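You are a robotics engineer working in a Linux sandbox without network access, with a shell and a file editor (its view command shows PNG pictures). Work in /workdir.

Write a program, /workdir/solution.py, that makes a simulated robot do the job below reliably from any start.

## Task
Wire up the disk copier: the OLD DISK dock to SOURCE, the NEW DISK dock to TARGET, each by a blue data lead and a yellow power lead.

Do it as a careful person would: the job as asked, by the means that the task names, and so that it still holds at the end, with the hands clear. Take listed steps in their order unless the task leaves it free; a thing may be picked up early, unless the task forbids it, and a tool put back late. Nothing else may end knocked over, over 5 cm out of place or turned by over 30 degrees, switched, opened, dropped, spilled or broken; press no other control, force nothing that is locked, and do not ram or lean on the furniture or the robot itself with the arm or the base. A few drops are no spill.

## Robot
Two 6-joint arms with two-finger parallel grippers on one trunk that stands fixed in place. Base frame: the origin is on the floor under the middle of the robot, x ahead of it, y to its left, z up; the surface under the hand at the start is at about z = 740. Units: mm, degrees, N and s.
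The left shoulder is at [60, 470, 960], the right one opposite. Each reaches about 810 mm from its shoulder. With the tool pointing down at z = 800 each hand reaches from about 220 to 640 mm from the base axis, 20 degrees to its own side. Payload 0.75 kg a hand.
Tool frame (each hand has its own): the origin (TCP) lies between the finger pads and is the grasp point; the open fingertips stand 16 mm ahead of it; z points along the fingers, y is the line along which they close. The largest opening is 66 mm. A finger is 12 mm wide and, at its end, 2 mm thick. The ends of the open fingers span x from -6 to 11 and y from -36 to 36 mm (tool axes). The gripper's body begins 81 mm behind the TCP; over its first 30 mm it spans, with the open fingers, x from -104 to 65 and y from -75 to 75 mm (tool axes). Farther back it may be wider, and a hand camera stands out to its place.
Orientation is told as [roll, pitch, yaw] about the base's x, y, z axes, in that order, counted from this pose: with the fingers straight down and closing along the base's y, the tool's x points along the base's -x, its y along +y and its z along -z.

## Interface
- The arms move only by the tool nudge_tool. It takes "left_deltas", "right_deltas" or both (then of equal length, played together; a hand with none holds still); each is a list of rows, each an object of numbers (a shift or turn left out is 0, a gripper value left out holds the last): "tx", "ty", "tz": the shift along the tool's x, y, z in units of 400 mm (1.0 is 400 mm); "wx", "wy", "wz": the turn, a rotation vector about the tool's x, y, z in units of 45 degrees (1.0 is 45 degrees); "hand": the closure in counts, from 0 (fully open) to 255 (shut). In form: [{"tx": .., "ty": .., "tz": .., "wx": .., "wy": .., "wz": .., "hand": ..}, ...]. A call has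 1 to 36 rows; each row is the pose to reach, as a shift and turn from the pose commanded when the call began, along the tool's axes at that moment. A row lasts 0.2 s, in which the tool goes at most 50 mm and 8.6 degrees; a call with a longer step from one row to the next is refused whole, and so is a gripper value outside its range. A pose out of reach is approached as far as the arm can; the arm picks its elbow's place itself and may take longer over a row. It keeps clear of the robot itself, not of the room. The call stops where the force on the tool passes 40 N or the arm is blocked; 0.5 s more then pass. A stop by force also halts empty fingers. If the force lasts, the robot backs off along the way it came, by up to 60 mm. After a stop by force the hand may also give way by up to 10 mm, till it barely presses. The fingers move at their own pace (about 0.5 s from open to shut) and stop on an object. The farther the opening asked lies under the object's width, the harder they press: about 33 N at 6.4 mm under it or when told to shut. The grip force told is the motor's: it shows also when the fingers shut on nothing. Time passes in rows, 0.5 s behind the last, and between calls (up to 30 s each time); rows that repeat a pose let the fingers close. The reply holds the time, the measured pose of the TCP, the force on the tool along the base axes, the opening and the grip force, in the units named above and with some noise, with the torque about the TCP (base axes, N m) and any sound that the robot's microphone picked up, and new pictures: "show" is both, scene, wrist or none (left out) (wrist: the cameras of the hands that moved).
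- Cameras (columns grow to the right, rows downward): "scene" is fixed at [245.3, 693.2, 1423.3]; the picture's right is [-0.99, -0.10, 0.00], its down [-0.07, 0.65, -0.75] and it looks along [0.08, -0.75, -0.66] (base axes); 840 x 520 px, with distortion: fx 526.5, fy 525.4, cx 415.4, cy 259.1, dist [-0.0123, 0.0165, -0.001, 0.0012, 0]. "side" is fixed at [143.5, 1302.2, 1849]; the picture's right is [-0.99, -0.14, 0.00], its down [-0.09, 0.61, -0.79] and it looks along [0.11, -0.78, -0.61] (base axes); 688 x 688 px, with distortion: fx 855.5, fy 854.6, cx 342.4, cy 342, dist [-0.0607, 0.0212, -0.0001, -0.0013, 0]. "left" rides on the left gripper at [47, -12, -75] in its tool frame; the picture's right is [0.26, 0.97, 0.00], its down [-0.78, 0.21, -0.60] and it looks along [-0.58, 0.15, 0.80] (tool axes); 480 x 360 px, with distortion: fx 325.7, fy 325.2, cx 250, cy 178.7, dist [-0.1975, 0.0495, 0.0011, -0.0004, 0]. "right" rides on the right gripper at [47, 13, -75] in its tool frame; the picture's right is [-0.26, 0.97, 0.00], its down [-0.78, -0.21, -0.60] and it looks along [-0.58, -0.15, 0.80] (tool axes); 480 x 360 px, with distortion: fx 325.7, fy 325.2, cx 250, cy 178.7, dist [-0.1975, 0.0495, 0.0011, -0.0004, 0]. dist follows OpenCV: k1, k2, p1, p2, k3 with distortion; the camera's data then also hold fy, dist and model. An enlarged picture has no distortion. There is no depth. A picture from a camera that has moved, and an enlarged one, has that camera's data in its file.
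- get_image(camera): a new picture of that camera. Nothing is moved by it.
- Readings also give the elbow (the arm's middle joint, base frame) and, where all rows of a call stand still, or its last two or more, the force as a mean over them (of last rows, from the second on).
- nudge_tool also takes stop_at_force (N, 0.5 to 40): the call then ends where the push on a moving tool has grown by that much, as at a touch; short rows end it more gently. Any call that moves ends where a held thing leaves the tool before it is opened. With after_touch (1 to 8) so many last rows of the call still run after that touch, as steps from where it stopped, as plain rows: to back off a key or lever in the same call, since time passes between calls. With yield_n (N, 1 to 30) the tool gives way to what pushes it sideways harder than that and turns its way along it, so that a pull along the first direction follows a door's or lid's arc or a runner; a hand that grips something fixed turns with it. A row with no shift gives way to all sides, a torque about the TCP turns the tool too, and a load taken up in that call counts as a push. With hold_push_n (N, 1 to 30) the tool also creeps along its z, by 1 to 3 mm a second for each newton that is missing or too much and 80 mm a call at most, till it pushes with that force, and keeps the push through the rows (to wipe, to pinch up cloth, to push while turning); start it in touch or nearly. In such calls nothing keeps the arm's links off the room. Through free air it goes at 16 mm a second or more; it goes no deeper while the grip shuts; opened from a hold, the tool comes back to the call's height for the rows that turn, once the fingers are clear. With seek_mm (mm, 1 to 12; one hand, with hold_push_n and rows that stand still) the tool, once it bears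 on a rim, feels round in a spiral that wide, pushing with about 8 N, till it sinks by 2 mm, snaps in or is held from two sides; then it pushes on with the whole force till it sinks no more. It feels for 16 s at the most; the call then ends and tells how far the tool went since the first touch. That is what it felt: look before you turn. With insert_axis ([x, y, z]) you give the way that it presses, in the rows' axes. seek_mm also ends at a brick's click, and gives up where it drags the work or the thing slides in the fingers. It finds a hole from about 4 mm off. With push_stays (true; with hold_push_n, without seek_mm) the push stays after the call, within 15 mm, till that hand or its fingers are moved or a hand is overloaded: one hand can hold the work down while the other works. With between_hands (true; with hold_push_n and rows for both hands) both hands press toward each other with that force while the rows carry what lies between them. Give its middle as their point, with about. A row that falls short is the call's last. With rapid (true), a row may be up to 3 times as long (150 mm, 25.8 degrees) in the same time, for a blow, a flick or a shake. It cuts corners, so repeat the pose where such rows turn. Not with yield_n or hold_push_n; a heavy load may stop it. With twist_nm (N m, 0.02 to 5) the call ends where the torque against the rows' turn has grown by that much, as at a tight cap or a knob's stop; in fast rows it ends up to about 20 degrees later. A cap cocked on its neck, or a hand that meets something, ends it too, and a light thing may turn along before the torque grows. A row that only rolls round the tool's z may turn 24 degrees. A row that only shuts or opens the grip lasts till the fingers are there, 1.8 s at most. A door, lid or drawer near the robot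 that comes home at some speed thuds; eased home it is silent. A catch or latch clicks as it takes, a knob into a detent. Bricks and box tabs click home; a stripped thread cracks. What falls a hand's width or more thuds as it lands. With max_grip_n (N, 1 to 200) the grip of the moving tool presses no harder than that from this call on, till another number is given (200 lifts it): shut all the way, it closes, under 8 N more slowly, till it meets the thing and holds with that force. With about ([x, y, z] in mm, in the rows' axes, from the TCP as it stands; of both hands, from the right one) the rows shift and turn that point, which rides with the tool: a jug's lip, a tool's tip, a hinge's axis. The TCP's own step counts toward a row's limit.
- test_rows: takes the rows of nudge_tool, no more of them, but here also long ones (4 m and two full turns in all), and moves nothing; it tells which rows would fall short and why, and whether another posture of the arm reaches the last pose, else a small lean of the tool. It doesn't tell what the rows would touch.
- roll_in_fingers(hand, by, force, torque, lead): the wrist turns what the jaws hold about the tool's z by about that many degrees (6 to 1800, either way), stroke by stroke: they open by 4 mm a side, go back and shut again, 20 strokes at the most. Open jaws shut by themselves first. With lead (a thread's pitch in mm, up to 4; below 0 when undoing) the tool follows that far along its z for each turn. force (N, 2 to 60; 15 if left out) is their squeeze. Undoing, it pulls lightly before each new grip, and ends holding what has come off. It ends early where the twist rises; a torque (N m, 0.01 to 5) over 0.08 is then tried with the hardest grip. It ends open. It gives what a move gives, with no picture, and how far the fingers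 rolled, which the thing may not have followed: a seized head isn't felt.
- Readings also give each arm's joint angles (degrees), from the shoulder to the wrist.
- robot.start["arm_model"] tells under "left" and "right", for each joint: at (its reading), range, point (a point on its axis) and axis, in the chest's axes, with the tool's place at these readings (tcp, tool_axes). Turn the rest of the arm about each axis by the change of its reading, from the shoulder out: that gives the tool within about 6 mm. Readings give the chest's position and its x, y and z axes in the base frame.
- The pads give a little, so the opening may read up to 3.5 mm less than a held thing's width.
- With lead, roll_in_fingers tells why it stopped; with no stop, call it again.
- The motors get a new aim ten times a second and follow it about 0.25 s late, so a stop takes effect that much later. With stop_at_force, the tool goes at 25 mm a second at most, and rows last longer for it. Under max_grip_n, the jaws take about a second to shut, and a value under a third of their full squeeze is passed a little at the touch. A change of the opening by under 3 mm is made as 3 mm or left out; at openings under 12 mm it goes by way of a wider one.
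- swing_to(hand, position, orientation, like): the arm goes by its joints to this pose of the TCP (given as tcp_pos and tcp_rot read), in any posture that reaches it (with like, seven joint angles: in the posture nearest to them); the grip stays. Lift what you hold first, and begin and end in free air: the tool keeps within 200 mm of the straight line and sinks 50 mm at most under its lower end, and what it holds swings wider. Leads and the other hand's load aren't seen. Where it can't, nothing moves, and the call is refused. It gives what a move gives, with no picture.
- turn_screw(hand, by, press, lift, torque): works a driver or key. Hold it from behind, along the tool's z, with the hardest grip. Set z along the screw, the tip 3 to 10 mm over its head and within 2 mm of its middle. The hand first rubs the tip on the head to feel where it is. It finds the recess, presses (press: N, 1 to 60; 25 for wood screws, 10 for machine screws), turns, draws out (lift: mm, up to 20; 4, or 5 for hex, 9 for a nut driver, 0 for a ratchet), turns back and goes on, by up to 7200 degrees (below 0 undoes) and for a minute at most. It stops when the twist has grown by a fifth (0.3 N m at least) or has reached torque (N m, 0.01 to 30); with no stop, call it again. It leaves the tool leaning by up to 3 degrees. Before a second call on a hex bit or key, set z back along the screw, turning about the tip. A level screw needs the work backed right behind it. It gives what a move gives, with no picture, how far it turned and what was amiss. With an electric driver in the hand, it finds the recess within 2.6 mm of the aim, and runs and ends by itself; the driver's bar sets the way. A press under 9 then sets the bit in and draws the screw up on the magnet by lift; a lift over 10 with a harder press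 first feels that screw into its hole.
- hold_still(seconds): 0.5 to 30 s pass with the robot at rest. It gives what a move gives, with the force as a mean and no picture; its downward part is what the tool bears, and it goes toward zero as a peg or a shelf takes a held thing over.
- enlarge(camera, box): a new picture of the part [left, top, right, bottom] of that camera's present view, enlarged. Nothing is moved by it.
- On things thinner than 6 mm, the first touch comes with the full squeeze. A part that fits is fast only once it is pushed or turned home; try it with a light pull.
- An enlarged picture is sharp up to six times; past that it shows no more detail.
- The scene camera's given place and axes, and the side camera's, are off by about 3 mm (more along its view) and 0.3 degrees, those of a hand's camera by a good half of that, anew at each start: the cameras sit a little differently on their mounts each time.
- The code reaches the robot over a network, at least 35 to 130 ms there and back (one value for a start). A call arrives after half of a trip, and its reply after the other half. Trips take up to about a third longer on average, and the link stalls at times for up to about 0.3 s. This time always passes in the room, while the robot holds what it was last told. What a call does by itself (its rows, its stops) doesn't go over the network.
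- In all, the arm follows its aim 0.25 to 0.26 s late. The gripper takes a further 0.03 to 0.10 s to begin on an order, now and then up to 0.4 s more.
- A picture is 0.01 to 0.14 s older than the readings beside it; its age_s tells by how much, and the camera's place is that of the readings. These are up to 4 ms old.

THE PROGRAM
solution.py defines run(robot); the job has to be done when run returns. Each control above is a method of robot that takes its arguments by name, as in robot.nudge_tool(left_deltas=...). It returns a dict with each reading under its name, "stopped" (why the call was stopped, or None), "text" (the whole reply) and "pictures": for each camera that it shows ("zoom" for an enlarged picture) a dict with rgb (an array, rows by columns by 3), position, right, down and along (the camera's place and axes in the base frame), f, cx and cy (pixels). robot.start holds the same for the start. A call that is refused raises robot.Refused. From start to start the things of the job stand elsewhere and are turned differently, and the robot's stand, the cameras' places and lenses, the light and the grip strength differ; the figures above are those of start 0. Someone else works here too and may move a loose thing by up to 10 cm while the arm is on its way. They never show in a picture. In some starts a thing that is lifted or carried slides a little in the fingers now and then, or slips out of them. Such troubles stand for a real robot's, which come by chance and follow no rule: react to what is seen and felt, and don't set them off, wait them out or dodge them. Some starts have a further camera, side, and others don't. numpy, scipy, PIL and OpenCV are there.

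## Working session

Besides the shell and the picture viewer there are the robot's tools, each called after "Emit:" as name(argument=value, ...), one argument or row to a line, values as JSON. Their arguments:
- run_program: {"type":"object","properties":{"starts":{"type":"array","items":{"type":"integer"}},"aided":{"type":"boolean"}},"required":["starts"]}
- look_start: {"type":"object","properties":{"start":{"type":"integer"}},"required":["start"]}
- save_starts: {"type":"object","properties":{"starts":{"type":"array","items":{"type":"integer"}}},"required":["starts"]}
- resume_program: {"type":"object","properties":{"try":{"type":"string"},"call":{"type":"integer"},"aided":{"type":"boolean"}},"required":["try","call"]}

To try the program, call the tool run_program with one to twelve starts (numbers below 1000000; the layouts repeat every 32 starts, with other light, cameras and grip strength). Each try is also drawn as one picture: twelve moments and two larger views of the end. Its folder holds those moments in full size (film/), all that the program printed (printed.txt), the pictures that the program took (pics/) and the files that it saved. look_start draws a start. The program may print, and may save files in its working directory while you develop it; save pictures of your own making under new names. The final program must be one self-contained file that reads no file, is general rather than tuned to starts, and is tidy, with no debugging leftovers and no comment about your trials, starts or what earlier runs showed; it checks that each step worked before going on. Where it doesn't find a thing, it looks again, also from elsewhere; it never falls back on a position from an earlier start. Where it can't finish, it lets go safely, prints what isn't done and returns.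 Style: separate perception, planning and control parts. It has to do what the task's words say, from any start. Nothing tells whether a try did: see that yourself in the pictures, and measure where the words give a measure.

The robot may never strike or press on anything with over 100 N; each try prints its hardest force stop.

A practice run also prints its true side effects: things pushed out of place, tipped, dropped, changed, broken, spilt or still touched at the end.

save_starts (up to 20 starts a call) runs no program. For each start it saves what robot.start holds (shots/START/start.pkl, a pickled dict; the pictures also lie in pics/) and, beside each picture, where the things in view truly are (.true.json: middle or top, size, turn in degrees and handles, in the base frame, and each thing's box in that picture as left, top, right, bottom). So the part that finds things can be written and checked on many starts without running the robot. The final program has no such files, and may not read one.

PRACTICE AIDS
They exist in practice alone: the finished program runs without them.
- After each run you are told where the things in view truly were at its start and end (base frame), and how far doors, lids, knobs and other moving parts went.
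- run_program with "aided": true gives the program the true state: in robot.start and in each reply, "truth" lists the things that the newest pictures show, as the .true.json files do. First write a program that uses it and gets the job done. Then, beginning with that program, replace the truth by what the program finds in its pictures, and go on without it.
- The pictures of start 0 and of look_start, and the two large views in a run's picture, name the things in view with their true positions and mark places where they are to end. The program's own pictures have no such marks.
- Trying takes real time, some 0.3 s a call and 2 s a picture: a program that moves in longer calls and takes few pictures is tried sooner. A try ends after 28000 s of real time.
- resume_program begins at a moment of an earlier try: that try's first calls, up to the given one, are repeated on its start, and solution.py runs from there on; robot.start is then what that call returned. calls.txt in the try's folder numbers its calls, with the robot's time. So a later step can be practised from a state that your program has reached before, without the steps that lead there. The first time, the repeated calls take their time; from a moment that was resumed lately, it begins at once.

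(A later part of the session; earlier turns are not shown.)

```bash
cd /workdir; ls; wc -l src/*.py dev/*.py
```

```text
__pycache__
bak
build.sh
dev
pics
runs
shots
solution.py
src
start0
tools
v.png
view
   144 src/a_geometry.py
   188 src/b_models.py
   194 src/c_vision.py
   136 src/d_world.py
   166 src/e_plugs.py
   275 src/f_table.py
   299 src/g_planning.py
   147 src/h_control.py
   174 src/i_skills.py
   141 src/j_job.py
    21 dev/an1.py
    68 dev/an2.py
    23 dev/an3.py
    19 dev/an4.py
    32 dev/an5.py
    17 dev/an6.py
    54 dev/an7.py
    38 dev/an8.py
    33 dev/base.py
    79 dev/common.py
    20 dev/dbg.py
    15 dev/e1.py
    13 dev/e10.py
    14 dev/e2.py
    21 dev/e3.py
    39 dev/e4.py
    18 dev/e5.py
    12 dev/e6.py
    17 dev/e7.py
    20 dev/e8.py
     9 dev/e9.py
   158 dev/face0.py
    57 dev/hooks.py
    18 dev/res.py
  2679 total
```

```bash
cd /workdir; cat src/a_geometry.py src/b_models.py
```

```text
"""Wires up the disk copier: OLD DISK to SOURCE and NEW DISK to TARGET, by data and power leads.

Parts: geometry, models of the things, perception, planning, control, and the job itself.
Units are mm, N and radians unless a name or a call says degrees.
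"""
import itertools
from collections import Counter
from dataclasses import dataclass, replace

import cv2
import numpy as np
from scipy import ndimage
from scipy.spatial.transform import Rotation

# ======================================================================================
# Geometry
# ======================================================================================

DEG = np.pi / 180
EX, EY, EZ = np.eye(3)
TOOL_DOWN = np.diag([-1.0, 1.0, -1.0])


def turn(vector):
    """The rotation matrix of a rotation vector."""
    return cv2.Rodrigues(np.asarray(vector, float))[0]


def turn_vector(matrix):
    return Rotation.from_matrix(matrix).as_rotvec()


def squared_up(matrix):
    """The rotation nearest to a matrix of rounded axes."""
    u, _, v = np.linalg.svd(np.asarray(matrix, float))
    return u @ v


def cross_matrix(v):
    return np.array([[0, -v[2], v[1]], [v[2], 0, -v[0]], [-v[1], v[0], 0]])


def unit(v):
    return v / max(np.linalg.norm(v), 1e-9)


def wrapped(angle):
    return (angle + np.pi) % (2 * np.pi) - np.pi


class Pose:
    """A rigid frame: axes R (as columns) and origin p."""

    def __init__(self, R=None, p=(0.0, 0.0, 0.0)):
        self.R = np.eye(3) if R is None else R
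        self.p = np.array(p, float)

    @staticmethod
    def from_reading(position, degrees):
        return Pose(Rotation.from_euler("xyz", degrees, degrees=True).as_matrix() @ TOOL_DOWN, position)

    def reading(self):
        return self.p.tolist(), Rotation.from_matrix(self.R @ TOOL_DOWN).as_euler("xyz", degrees=True).tolist()

    def __matmul__(self, other):
        return Pose(self.R @ other.R, self.R @ other.p + self.p)

    def __call__(self, points):
        return np.asarray(points, float) @ self.R.T + self.p

    def inverse(self):
        return Pose(self.R.T, -self.R.T @ self.p)

    def moved(self, twist):
        """Shifted by twist[:3] and turned by twist[3:] about its own origin, along the outer axes."""
        return Pose(turn(twist[3:]) @ self.R, self.p + twist[:3])

    def shifted(self, shift):
        return Pose(self.R, self.p + shift)

    def twist_to(self, other):
        return np.r_[other.p - self.p, turn_vector(other.R @ self.R.T)]


def tool_pose(position, lean=0.0, yaw=0.0):
    """A tool whose fingers lean forward from straight down, heading along yaw."""
    return Pose(turn(EZ * yaw) @ turn(-EY * lean) @ TOOL_DOWN, position)


def carried_twist(origin, point):
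    """Maps a twist about origin to the same motion told as a twist about point."""
    matrix = np.eye(6)
    matrix[:3, 3:] = -cross_matrix(point - origin)
    return matrix


class Kinematics:
    """One arm's chain of six joints, in the base frame."""

    def __init__(self, start, side):
        model = start["arm_model"][side]
        chest = Pose(squared_up(np.transpose(start["chest axes"])), start["chest position"])
        self.used = [i for i, axis in enumerate(model["axis"]) if np.linalg.norm(axis) > 0.5]
        self.zero = np.radians(model["at"])[self.used]
        self.limits = np.radians(model["range"])[self.used]
        self.points = chest(model["point"])[self.used]
        self.axes = np.array([unit(chest.R @ model["axis"][i]) for i in self.used])
        self.tool = chest @ Pose(squared_up(np.transpose(model["tool_axes"])), model["tcp"])

    def forward(self, joints):
        """The tool's pose and the Jacobian."""
        frame, points, axes = Pose(), [], []
        for point, axis, angle in zip(self.points, self.axes, joints - self.zero):
            points.append(frame(point))
            axes.append(frame.R @ axis)
            R = turn(axis * angle)
            frame = frame @ Pose(R, point - R @ point)
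        tool = frame @ self.tool
        return tool, np.r_[np.cross(axes, tool.p - points).T, np.transpose(axes)]

    def within_range(self, joints, margin):
        return np.clip(joints, self.limits[:, 0] + margin, self.limits[:, 1] - margin)

    def inverse(self, pose, joints):
        """The joint angles for a pose, in the posture of the given ones."""
        weights = np.array([1, 1, 1, 200, 200, 200])
        for _ in range(40):
            tool, jacobian = self.forward(joints)
            A = jacobian * weights[:, None]
            step = np.linalg.solve(A.T @ A + np.eye(6), A.T @ (tool.twist_to(pose) * weights))
            joints = joints + step * min(1.0, 0.3 / (np.abs(step).max() + 1e-12))
            if np.abs(step).max() < 1e-6:
                break
        return joints

    def fit(self, pose, degrees):
        """The joint angles that best agree with both the rounded pose and the rounded angles."""
        joints = np.radians(degrees)[self.used]
        tool, jacobian = self.forward(joints)
        weights = np.array([1, 1, 1, 1 / DEG, 1 / DEG, 1 / DEG])
        A = jacobian * weights[:, None]
        return joints + np.linalg.solve(A.T @ A + np.eye(6) / DEG ** 2, A.T @ (tool.twist_to(pose) * weights))


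# ======================================================================================
# Models of the things
# ======================================================================================

TABLE_Z = 740.0
SOCKET_HEIGHT = 52.7


def arc(x, y, rx, ry, first, last, count=14):
    t = np.radians(np.linspace(first, last, count))
    c, s = (np.sign(v) * np.abs(v) ** 0.9 for v in (np.cos(t), np.sin(t)))
    return list(zip(x + rx * c, y + ry * s))


# The strokes of each capital letter in a unit square.
GLYPHS = {
    "A": [[(0, -.05), (.5, 1.03), (1, -.05)], [(.17, .3), (.83, .3)]],
    "C": [arc(.52, .5, .52, .51, 32, 328, 24)],
    "D": [[(0, 0), (0, 1)] + arc(.4, .5, .6, .5, 90, -90) + [(0, 0)]],
    "E": [[(1, 0), (0, 0), (0, 1), (.97, 1)], [(0, .52), (.9, .52)]],
    "G": [arc(.52, .5, .52, .51, 34, 315, 24) + [(1, .16), (1, .44), (.6, .44)]],
    "I": [[(.5, 0), (.5, 1)]],
    "K": [[(0, 0), (0, 1)], [(0, .35), (.9, 1)], [(.3, .56), (1, 0)]],
    "L": [[(0, 1), (0, 0), (1, 0)]],
    "N": [[(0, 0), (0, 1), (1, 0), (1, 1)]],
    "O": [arc(.5, .5, .5, .51, 0, 360, 30)],
    "P": [[(0, 0), (0, 1)] + arc(.55, .71, .45, .29, 90, -90) + [(0, .42)]],
    "R": [[(0, 0), (0, 1)] + arc(.55, .72, .4, .28, 90, -90) + [(0, .44)], [(.52, .44), (1, -.03)]],
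    "S": [arc(.5, .76, .46, .25, 20, 255) + arc(.5, .25, .5, .26, 75, -165)],
    "T": [[(0, 1), (1, 1)], [(.5, 1), (.5, 0)]],
    "U": [[(0, 1)] + arc(.5, .35, .5, .36, 180, 360) + [(1, 1)]],
    "W": [[(0, 1.03), (.25, 0), (.5, 1), (.75, 0), (1, 1.03)]],
}

# Each printed word: its foot and head over the table, its stroke, and each letter's left and right.
WORDS = {
    "DATA": (29.1, 37.7, 1.4, [-16.2, -9.1, -7.1, 1.0, 1.6, 8.1, 8.9, 17.0]),
    "POWER": (30.2, 36.4, 1.1, [-17.6, -13.3, -11.4, -5.6, -4.2, 4.2, 5.9, 9.9, 12.4, 17.3]),
    "SOURCE": (76.1, 85.1, 1.8, [-85.5, -78.4, -75.1, -66.5, -62.8, -55.7, -51.4, -43.9, -40.7, -32.5, -29.2, -22.6]),
    "TARGET": (75.8, 85.3, 1.9, [21.5, 29.2, 30.6, 39.7, 43.4, 51.4, 54.8, 64.0, 68.1, 75.1, 78.1, 85.6]),
    "OLD DISK": (69.2, 80.6, 2.7,
                 [-46.0, -34.8, -29.8, -22.2, -17.5, -8.0, 2.5, 12.0, 16.6, 17.3, 21.9, 31.2, 36.0, 45.6]),
    "NEW DISK": (69.4, 80.4, 2.5,
                 [-46.0, -37.2, -31.9, -23.8, -20.5, -4.6, 4.7, 13.8, 18.4, 19.0, 23.5, 32.4, 36.9, 46.2]),
}


class Face:
    """The printed front of a box, drawn in grey: u runs to the right from its middle, v up from the table."""

    SCALE = 8
    TOP, BOTTOM = 95, 15
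    # A socket's mouth stands a little proud of the print, so from above it looks lower than it is.
    HOLE_V = SOCKET_HEIGHT - 0.2

    def __init__(self, half_width, light, words, sockets):
        self.half_width = half_width
        self.sockets = sockets
        ground, self.ink = (200, 40) if light else (40, 200)
        self.canvas = np.full(((self.TOP - self.BOTTOM) * self.SCALE, 2 * half_width * self.SCALE), ground, np.uint8)
        for word in words:
            self._word(word, 0)
        for (_, kind), u in sockets.items():
            self._word(kind.upper(), u)
            if not light:
                self._plate(u, SOCKET_HEIGHT, 12.05, 8.55, 170)
            if kind == "data":
                self._plate(u, self.HOLE_V, 6.7, 2.9, 30)
            else:
                angles = np.linspace(0, 2 * np.pi, 24, endpoint=False)
                self._fill(np.c_[u + 3.27 * np.cos(angles), self.HOLE_V + 3.27 * np.sin(angles)], 30)
        if light:
            frame = np.array([(4.5, 23.0), (103.3, 23.0), (105.3, 25.0), (105.3, 87.5), (103.3, 89.5),
                              (4.5, 89.5), (2.5, 87.5), (2.5, 25.0), (4.5, 23.0)])
            self._stroke(frame, 0.7)
            self._stroke(frame * [-1, 1], 0.7)
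        self.picture = self.canvas.astype(np.float32)

    def _fill(self, corners, shade):
        points = (np.array(corners) * [1, -1] + [self.half_width, self.TOP]) * self.SCALE * 16 - 8
        cv2.fillConvexPoly(self.canvas, np.round(points).astype(np.int32), shade, cv2.LINE_AA, 4)

    def _plate(self, u, v, half_u, half_v, shade):
        half = np.array([half_u, half_v]) - 0.5 / self.SCALE
        self._fill([u, v] + half * [(-1, -1), (1, -1), (1, 1), (-1, 1)], shade)

    def _stroke(self, points, width):
        half = width / 2 - 0.5 / self.SCALE
            if np.hypot(*(b - a)) > 1e-6:
                way = unit(b - a)
                side = np.array([-way[1], way[0]]) * half
                end = way * half * (1 if np.abs(way).max() > 0.999 else 0.3)
                self._fill([a - end + side, b + end + side, b + end - side, a - end - side], self.ink)

    def _word(self, word, u):
        foot, head, width, edges = WORDS[word]
        for letter, left, right in zip(word.replace(" ", ""), edges[::2], edges[1::2]):
            for line in GLYPHS[letter]:
                self._stroke(np.array(line) * [right - left, head - foot] + [left + u, foot], width)


FACES = {
    "copier": Face(110, True, ["SOURCE", "TARGET"], {("SOURCE", "power"): -80, ("SOURCE", "data"): -28,
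                                                     ("TARGET", "data"): 28, ("TARGET", "power"): 80}),
    "old dock": Face(60, False, ["OLD DISK"], {("OLD DISK", "data"): -25, ("OLD DISK", "power"): 25}),
    "new dock": Face(60, False, ["NEW DISK"], {("NEW DISK", "power"): -25, ("NEW DISK", "data"): 25}),
}
# Each box as blocks: how far behind its face they begin and end, their half width and their height.
DOCK_BLOCKS = [(0, 85, 63, 89), (42, 70, 52, 187)]
BLOCKS = {"copier": [(0, 125, 111, 113)], "old dock": DOCK_BLOCKS, "new dock": DOCK_BLOCKS}
# The axes u, v and outward of a face that looks at the robot.
FACE_AXES = np.array([[0.0, 0, -1], [-1, 0, 0], [0, 1, 0]])


@dataclass
class PlugShape:
    """A plug about its body's middle: x points to the metal nose, and z is up as it lies flat."""
    length: float
    width: float
    height: float
    rounding: float
    boot_length: float
    boot_radii: tuple
    nose_length: float
    cord_radius: float

    @property
    def tip(self):
        return EX * (self.length / 2 + self.nose_length)

    @property
    def tail(self):
        return -EX * (self.length / 2 + self.boot_length)

    @property
    def seat(self):
        """Its pose, pushed home, in the axes of a socket's mouth."""
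        return Pose(p=-EX * (self.length / 2 - 0.3))

    def body(self):
        a, b = np.meshgrid(np.linspace(0, np.pi / 2, 4), np.linspace(0, np.pi / 2, 4))
        corner = np.c_[(np.cos(a) * np.cos(b)).ravel(), (np.sin(a) * np.cos(b)).ravel(), np.sin(b).ravel()]
        corner = (corner - 1) * self.rounding + np.array([self.length, self.width, self.height]) / 2
        return np.vstack([corner * signs for signs in itertools.product((-1, 1), repeat=3)])

    def boot(self):
        return np.vstack([ring(-self.length / 2, self.boot_radii[0]), ring(self.tail[0], self.boot_radii[1])])

    def cord_stub(self):
        return np.vstack([ring(self.tail[0], self.cord_radius), ring(self.tail[0] - 40, self.cord_radius + 3)])


def ring(x, radius):
    angles = np.linspace(0, 2 * np.pi, 20, endpoint=False)
    return np.c_[np.full(20, x), radius * np.cos(angles), radius * np.sin(angles)]


PLUGS = {
    "data": PlugShape(30.0, 16.0, 10.0, 2.0, 10.0, (4.0, 2.85), 9.0, 2.2),
    "power": PlugShape(30.0, 11.0, 11.0, 2.0, 10.0, (4.2, 2.6), 10.0, 2.0),
}

CORD_LENGTH = 355.0
# The sockets to be joined, left to right; each pair takes one lead of each kind.
LINKS = (("OLD DISK", "SOURCE"), ("TARGET", "NEW DISK"))
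SOCKETS = [(label, kind) for link in LINKS for label in link for kind in PLUGS]

FULL_OPENING = 66.0
# A finger's cross-sections from its tip back: z, the x of its two edges, and its two faces' distance from the pad.
FINGER_SECTIONS = [(16, -6, 8, 0, 2), (-40, -23, 21, 4, 28), (-57, -29, 29, 6, 29)]


def finger_corners(opening, sign):
    """The corners of one finger, in the tool's axes."""
    return np.array([(x, sign * (opening / 2 + y), z) for z, *edges in FINGER_SECTIONS
                     for x in edges[:2] for y in edges[2:]], float)


def hand_points(opening):
    """Points all over the fingers, their rail and the housings over them, in the tool's axes."""
    parts = [finger_corners(opening, -1), finger_corners(opening, 1)]
    for spans in (((-22, 22), (-77, 77), (-72, -100)), ((-102, -60), (-22, 22), (-91, -130)),
                  ((38, 64), (-25, 25), (-68, -92))):
        parts.append(np.array(list(itertools.product(*spans)), float))
    return np.vstack([np.linspace(a, b, 7) for part in parts for a, b in itertools.combinations(part, 2)])
```

```bash
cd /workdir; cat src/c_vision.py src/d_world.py
```

```text
# ======================================================================================
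# Perception: pictures and the printed faces
# ======================================================================================

class View:
    """One picture of a hand's camera, with its lens and the arm's readings at that moment."""

    _rays = {}

    def __init__(self, picture, side, joints, read_tool, mount):
        self.rgb = picture["rgb"]
        self.grey = self.rgb.astype(np.float32).mean(axis=2)
        self.height, self.width = self.grey.shape
        self.K = np.array([[picture["f"], 0, picture["cx"]], [0, picture.get("fy", picture["f"]), picture["cy"]],
                           [0, 0, 1.0]])
        self.dist = np.array(picture.get("dist", np.zeros(5)), float)
        self.side, self.joints, self.read_tool, self.mount = side, joints, read_tool, mount

    def pixels(self, points):
        """The pixels of points given in the camera's axes."""
        k1, k2, p1, p2, _ = self.dist
        depth = np.maximum(points[..., 2], 1e-3)
        x, y = points[..., 0] / depth, points[..., 1] / depth
        r = np.minimum(x * x + y * y, 2.0)
        gain = 1 + k1 * r + k2 * r * r
        u = x * gain + 2 * p1 * x * y + p2 * (r + 2 * x * x)
        v = y * gain + p1 * (r + 2 * y * y) + 2 * p2 * x * y
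        return np.stack([self.K[0, 0] * u + self.K[0, 2], self.K[1, 1] * v + self.K[1, 2]], axis=-1)

    def rays(self):
        """Each pixel's line of sight in the camera's axes, at depth 1."""
        key = (self.K.tobytes(), self.dist.tobytes(), self.grey.shape)
        if key not in View._rays:
            if len(View._rays) > 8:
                View._rays.clear()
            grid = np.stack(np.meshgrid(np.arange(self.width), np.arange(self.height)), -1).astype(np.float32)
            flat = cv2.undistortPointsIter(grid.reshape(-1, 1, 2), self.K, self.dist, None, None, (1, 12, 0))
            View._rays[key] = np.dstack([flat.reshape(grid.shape), np.ones(self.grey.shape, np.float32)])
        return View._rays[key]

    def sample(self, image, pixels, outside=np.nan):
        pixels = np.clip(pixels, -50, 5000).astype(np.float32)
        return cv2.remap(image, pixels[..., 0], pixels[..., 1], cv2.INTER_LINEAR, borderValue=(outside,) * 4)


def band_passed(image, fine, coarse):
    """The image's detail between two scales, with its contrast evened out."""
    known = np.isfinite(image)
    image = np.where(known, image, image[known].mean() if known.any() else 0).astype(np.float32)
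    band = cv2.GaussianBlur(image, (0, 0), fine) - cv2.GaussianBlur(image, (0, 0), coarse)
    return band / np.sqrt(cv2.GaussianBlur(band * band, (0, 0), 6) + 25)


def search_face(view, camera, face):
    """Likely poses of an upright face in the camera's axes, best first, with no foreknowledge of its place."""
    small = cv2.resize(face.picture, None, fx=1 / face.SCALE, fy=1 / face.SCALE, interpolation=cv2.INTER_AREA)
    template = band_passed(small, 1.2, 4)
    left, top = -330, 140
    u, v = np.meshgrid(np.arange(left, -left) + 0.5, np.arange(top, -40, -1) - 0.5)
    grid = np.dstack([u, v, np.zeros_like(u)])
    found = []
    for ahead, roll in itertools.product(np.arange(400, 640, 12), (-5, 0, 5)):
        plane = camera.inverse() @ Pose(FACE_AXES @ turn(EZ * roll * DEG), [ahead, camera.p[1], TABLE_Z])
        flat = band_passed(view.sample(view.grey, view.pixels(plane(grid))), 1, 4)
        _, score, _, (i, j) = cv2.minMaxLoc(cv2.matchTemplate(flat, template, cv2.TM_CCORR))
        found.append((score, Pose(plane.R, plane([left + i + face.half_width, top - j - face.TOP, 0]))))
    return [pose for _, pose in sorted(found, key=lambda item: -item[0])[:3]]


def drawn_face(view, face, pose):
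    """The face as this camera would see it (NaN elsewhere), each pixel's u and v, and the pixels per mm."""
    plane = view.rays() @ np.linalg.inv(np.c_[pose.R[:, :2], pose.p]).T.astype(np.float32)
    uv = plane[..., :2] / np.maximum(plane[..., 2:], 1e-7)
    seen = (np.abs(uv[..., 0]) < face.half_width) & (uv[..., 1] > face.BOTTOM) & (uv[..., 1] < face.TOP)
    if seen.sum() < 400:
        return None
    middle = pose([*uv[seen].mean(axis=0), 0])
    scale = view.K[0, 0] / np.linalg.norm(middle)
    slant = np.sqrt(max(0.05, 1 - (pose.R[:, 1] @ unit(middle)) ** 2))
    blur = 0.75 * face.SCALE / scale
    soft = cv2.GaussianBlur(face.picture, (0, 0), blur, sigmaY=blur / slant)
    image = view.sample(soft, (uv * [1, -1] + [face.half_width, face.TOP]) * face.SCALE - 0.5)
    image[~seen] = np.nan
    return image, uv, scale


def match_tile(grey, tile, slopes, x, y, reach):
    """The shift of a drawn tile in the picture, and the square root of its weight; None if it isn't there."""
    half = len(tile) // 2
    x0, y0 = max(0, x - half - reach), max(0, y - half - reach)
    scores = cv2.matchTemplate(grey[y0:y + half + reach, x0:x + half + reach], tile, cv2.TM_CCOEFF_NORMED)
    dy, dx = np.indices(scores.shape) + np.array([y0 - y + half, x0 - x + half])[:, None, None]
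    best = np.argmax(scores - 0.02 * np.hypot(dx, dy) / reach)
    if scores.flat[best] < 0.6:
        return None
    shift = np.array([dx.flat[best], dy.flat[best]], float)
    A = np.c_[slopes.reshape(-1, 2), tile.ravel(), np.ones(tile.size)].astype(float)
    normal = A.T @ A
    solver = np.linalg.inv(normal + np.diag([1, 1, 0, 0]) * 0.01 * (normal[0, 0] + normal[1, 1])) @ A.T
    for _ in range(3):
        patch = cv2.getRectSubPix(grey, tile.shape, (x - 0.5 + shift[0], y - 0.5 + shift[1])).ravel()
        fit = solver @ patch
        if fit[2] < 0.04:
            return None
        shift -= np.clip(fit[:2] / fit[2], -1, 1)
    likeness = np.corrcoef(patch, tile.ravel())[0, 1]
    if not likeness > 0.75:
        return None
    strengths, ways = np.linalg.eigh(normal[:2, :2])
    strengths = strengths / strengths[1]
    strengths[strengths < 0.08] = 0
    return shift, (ways * np.sqrt(strengths)).T * min(1.0, np.sqrt(0.05 / (1.001 - likeness ** 2)))


@dataclass
class FaceMatches:
    """Points of a face, the pixels where they are seen, and the square roots of their weights."""
    points: np.ndarray
    pixels: np.ndarray
    weights: np.ndarray
    scale: float

    def errors(self, view, pose):
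        return np.einsum("nij,nj->ni", self.weights, view.pixels(pose(self.points)) - self.pixels)


def match_face(view, face, pose, reach):
    """Finds small tiles of the face's print within reach pixels of where the pose puts them."""
    drawn = drawn_face(view, face, pose)
    if drawn is None:
        return None
    image, uv, scale = drawn
    half = int(np.clip(5 * scale, 7, 30))
    slopes = np.dstack(np.gradient(image)[::-1])
    rows, columns = np.nonzero(np.isfinite(image))
    found = []
    for y in range(max(half, rows.min()), min(view.height - half, rows.max()), half):
        for x in range(max(half, columns.min()), min(view.width - half, columns.max()), half):
            box = np.s_[y - half:y + half, x - half:x + half]
            if not np.isfinite(slopes[box]).all() or image[box].std() < 10:
                continue
            match = match_tile(view.grey, image[box], slopes[box], x, y, reach)
            if match is not None:
                row, column = ndimage.center_of_mass((slopes[box] ** 2).sum(axis=2))
                row, column = round(row) + y - half, round(column) + x - half
                found.append(([*uv[row, column], 0], match[0] + [column, row], match[1]))
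    return FaceMatches(*map(np.array, zip(*found)), scale) if len(found) >= 6 else None


def robust_step(errors, pose, tolerance):
    """The normal equations for a twist of the pose, with far-off rows of errors(pose) weighted down."""
    error = errors(pose)
    steps = np.array([1e-2] * 3 + [1e-4] * 3)
    slope = np.stack([(errors(pose.moved(twist)) - error) / step for twist, step in zip(np.diag(steps), steps)], -1)
    weight = 1 / (1 + (error ** 2).sum(axis=1) / tolerance ** 2) ** 2
    weighted = (slope * weight[:, None, None]).reshape(-1, 6)
    return weighted.T @ slope.reshape(-1, 6), -weighted.T @ error.ravel()


def fit_pose(errors, pose, prior, prior_information, noise, tolerances):
    """The pose that makes errors(pose) small and stays near a prior pose, and what the errors alone say of it."""
    for tolerance in tolerances:
        information, pull = robust_step(errors, pose, tolerance)
        information, pull = information / noise ** 2, pull / noise ** 2
        step = np.linalg.solve(information + prior_information, pull + prior_information @ pose.twist_to(prior))
        pose, pull = pose.moved(step), pull - information @ step
    return pose, information, pull


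@dataclass
class FaceFix:
    """A face's measured pose in the camera's axes, as normal equations about that pose."""
    pose: Pose
    information: np.ndarray
    pull: np.ndarray
    tiles: int


def track_face(view, face, prior, covariance, reaches):
    """Fits the face's print to the picture, beginning at a prior pose; None if too little of it is found."""
    pose, prior_information = prior, np.linalg.inv(covariance)
    for reach in reaches:
        matches = match_face(view, face, pose, reach)
        if matches is None:
            return None
        tolerance = max(0.8, 0.35 * matches.scale)
        pose, information, pull = fit_pose(lambda p: matches.errors(view, p), pose, prior, prior_information,
                                           0.6 * tolerance, np.geomspace(max(reach, tolerance), tolerance, 6))
    good = np.linalg.norm(matches.errors(view, pose), axis=1) < 0.7 * tolerance
    if good.sum() < 10 or good.mean() < 0.6:
        return None
    return FaceFix(pose, information, pull, int(good.sum()))


# ======================================================================================
# Perception: where the hands and the boxes truly are
# ======================================================================================

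class World:
    """A Kalman filter over the errors of both arms' readings and the boxes' places, fed by the printed faces.

    An arm's error is the sum of fixed offsets (of its joints, its tool and its stand) and of a local
    part that is forgotten as the arm moves on.
    """

    ARM_SPREAD = np.r_[[1.5 * DEG] * 6, [2.5] * 3, [1.0 * DEG] * 3, 1, 1, 2, [0.2 * DEG] * 3,
                       [0.3] * 3, [0.12 * DEG] * 3]
    BOX_SPREAD = np.array([80, 80, 3 * DEG])
    LOCAL_RANGE = 0.6
    MIDDLE = np.array([450.0, 0.0, 790.0])

    def __init__(self, kinematics):
        self.kinematics = kinematics
        size = len(self.ARM_SPREAD)
        self.part = {side: np.arange(size) + i * size for i, side in enumerate(kinematics)}
        self.part.update({name: np.arange(3) + 2 * size + 3 * i for i, name in enumerate(FACES)})
        self.state = np.zeros(2 * size + 3 * len(FACES))
        self.covariance = np.diag(np.r_[self.ARM_SPREAD, self.ARM_SPREAD, np.tile(self.BOX_SPREAD, len(FACES))] ** 2)
        self.last_joints = {side: model.zero for side, model in kinematics.items()}
        self.found = set()

    def _kept(self, side, joints):
        """How much of the local error found at the last picture still holds at these joint angles."""
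        change = (joints - self.last_joints[side]) * [1.5, 1.5, 1.5, 0.4, 1, 0.4]
        return np.exp(-0.5 * np.sum(change ** 2) / self.LOCAL_RANGE ** 2)

    def _basis(self, side, joints):
        tool, jacobian = self.kinematics[side].forward(joints)
        return np.hstack([jacobian, np.kron(np.eye(2), tool.R), carried_twist(self.MIDDLE, tool.p),
                          np.eye(6) * self._kept(side, joints)])

    def error(self, side, joints):
        """The twist from the tool's read pose to its true one."""
        return self._basis(side, joints) @ self.state[self.part[side]]

    def tool(self, view):
        return view.read_tool.moved(self.error(view.side, view.joints))

    def camera(self, view):
        return self.tool(view) @ view.mount

    def shot(self, view):
        return view, self.camera(view)

    def face(self, name):
        x, y, yaw = self.state[self.part[name]]
        return Pose(turn(EZ * yaw) @ FACE_AXES, [x, y, TABLE_Z])

    @property
    def front(self):
        """How far ahead the nearest face stands."""
        return min(self.face(name).p[0] for name in self.found)

    def socket(self, label, kind):
        """The mouth of a socket, with x pointing into it and z up."""
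        name = next(name for name, face in FACES.items() if (label, kind) in face.sockets)
        return self.face(name) @ Pose(FACE_AXES.T, [FACES[name].sockets[label, kind], SOCKET_HEIGHT, 0])

    def seat(self, label, kind):
        """The pose of a plug that is home in a socket."""
        return self.socket(label, kind) @ PLUGS[kind].seat

    def _advance(self, view):
        kept, local = self._kept(view.side, view.joints), self.part[view.side][-6:]
        self.state[local] *= kept
        self.covariance[local, :] *= kept
        self.covariance[:, local] *= kept
        self.covariance[local, local] += (1.01 - kept ** 2) * self.ARM_SPREAD[-6:] ** 2
        self.last_joints[view.side] = view.joints

    def _predict(self, view, name):
        """A face's pose in the camera's axes, and how a change of the state would twist it."""
        camera, face = self.camera(view), self.face(name)
        slope = np.zeros((6, len(self.state)))
        slope[:, self.part[view.side]] = -carried_twist(self.tool(view).p, face.p) @ self._basis(view.side, view.joints)
        slope[[0, 1, 5], self.part[name]] = 1
        return camera.inverse() @ face, np.kron(np.eye(2), camera.R.T) @ slope

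    def _absorb(self, view, name, fix):
        prior = self.state.copy()
        for _ in range(3):
            pose, slope = self._predict(view, name)
            across = self.covariance @ slope.T
            gain = across @ np.linalg.inv(fix.information @ slope @ across + np.eye(6))
            miss = pose.twist_to(fix.pose) + slope @ (self.state - prior)
            self.state = prior + gain @ (fix.information @ miss + fix.pull)
        covariance = self.covariance - gain @ fix.information @ across.T
        self.covariance = (covariance + covariance.T) / 2

    def _search(self, view, name):
        loose = np.diag(np.r_[[30.0] * 3, [6 * DEG] * 3] ** 2)
        fixes = [track_face(view, FACES[name], guess, loose, (7, 4, 2))
                 for guess in search_face(view, self.camera(view), FACES[name])]
        return max(filter(None, fixes), key=lambda fix: fix.tiles, default=None)

    def discover(self, view, names):
        """Looks for the best matching of these faces (the two docks differ by their labels); returns its name."""
        self._advance(view)
        fixes = [(name, self._search(view, name)) for name in names]
        fixes = [(name, fix) for name, fix in fixes if fix is not None and fix.tiles >= 30]
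        if not fixes:
            return None
        name, fix = max(fixes, key=lambda item: item[1].tiles)
        face = self.camera(view) @ fix.pose
        if abs(face.p[2] - TABLE_Z) > 45 or face.R[2, 1] < np.cos(14 * DEG):
            return None
        if name not in self.found:
            self.state[self.part[name][:2]] = face.p[:2]
            self.found.add(name)
        self._absorb(view, name, fix)
        return name

    def observe(self, view):
        """Corrects the estimate by every known face in the picture; returns the tiles found on each."""
        self._advance(view)
        tiles = {}
        for name in sorted(self.found, key=lambda name: np.linalg.norm(self.face(name).p - self.tool(view).p)):
            pose, slope = self._predict(view, name)
            covariance = 2 * slope @ self.covariance @ slope.T + np.diag([1e-2] * 3 + [1e-7] * 3)
            if pose.p @ pose.R[:, 2] > -0.3 * np.linalg.norm(pose.p):
                continue
            spread = np.sqrt(np.trace(covariance[:3, :3])) * view.K[0, 0] / np.linalg.norm(pose.p)
            reach = int(np.clip(1.5 * spread + 2, 3, 14))
            fix = track_face(view, FACES[name], pose, covariance, (reach, 3, 2) if reach > 5 else (reach, 2))
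            if fix is not None:
                self._absorb(view, name, fix)
                tiles[name] = fix.tiles
        return tiles
```

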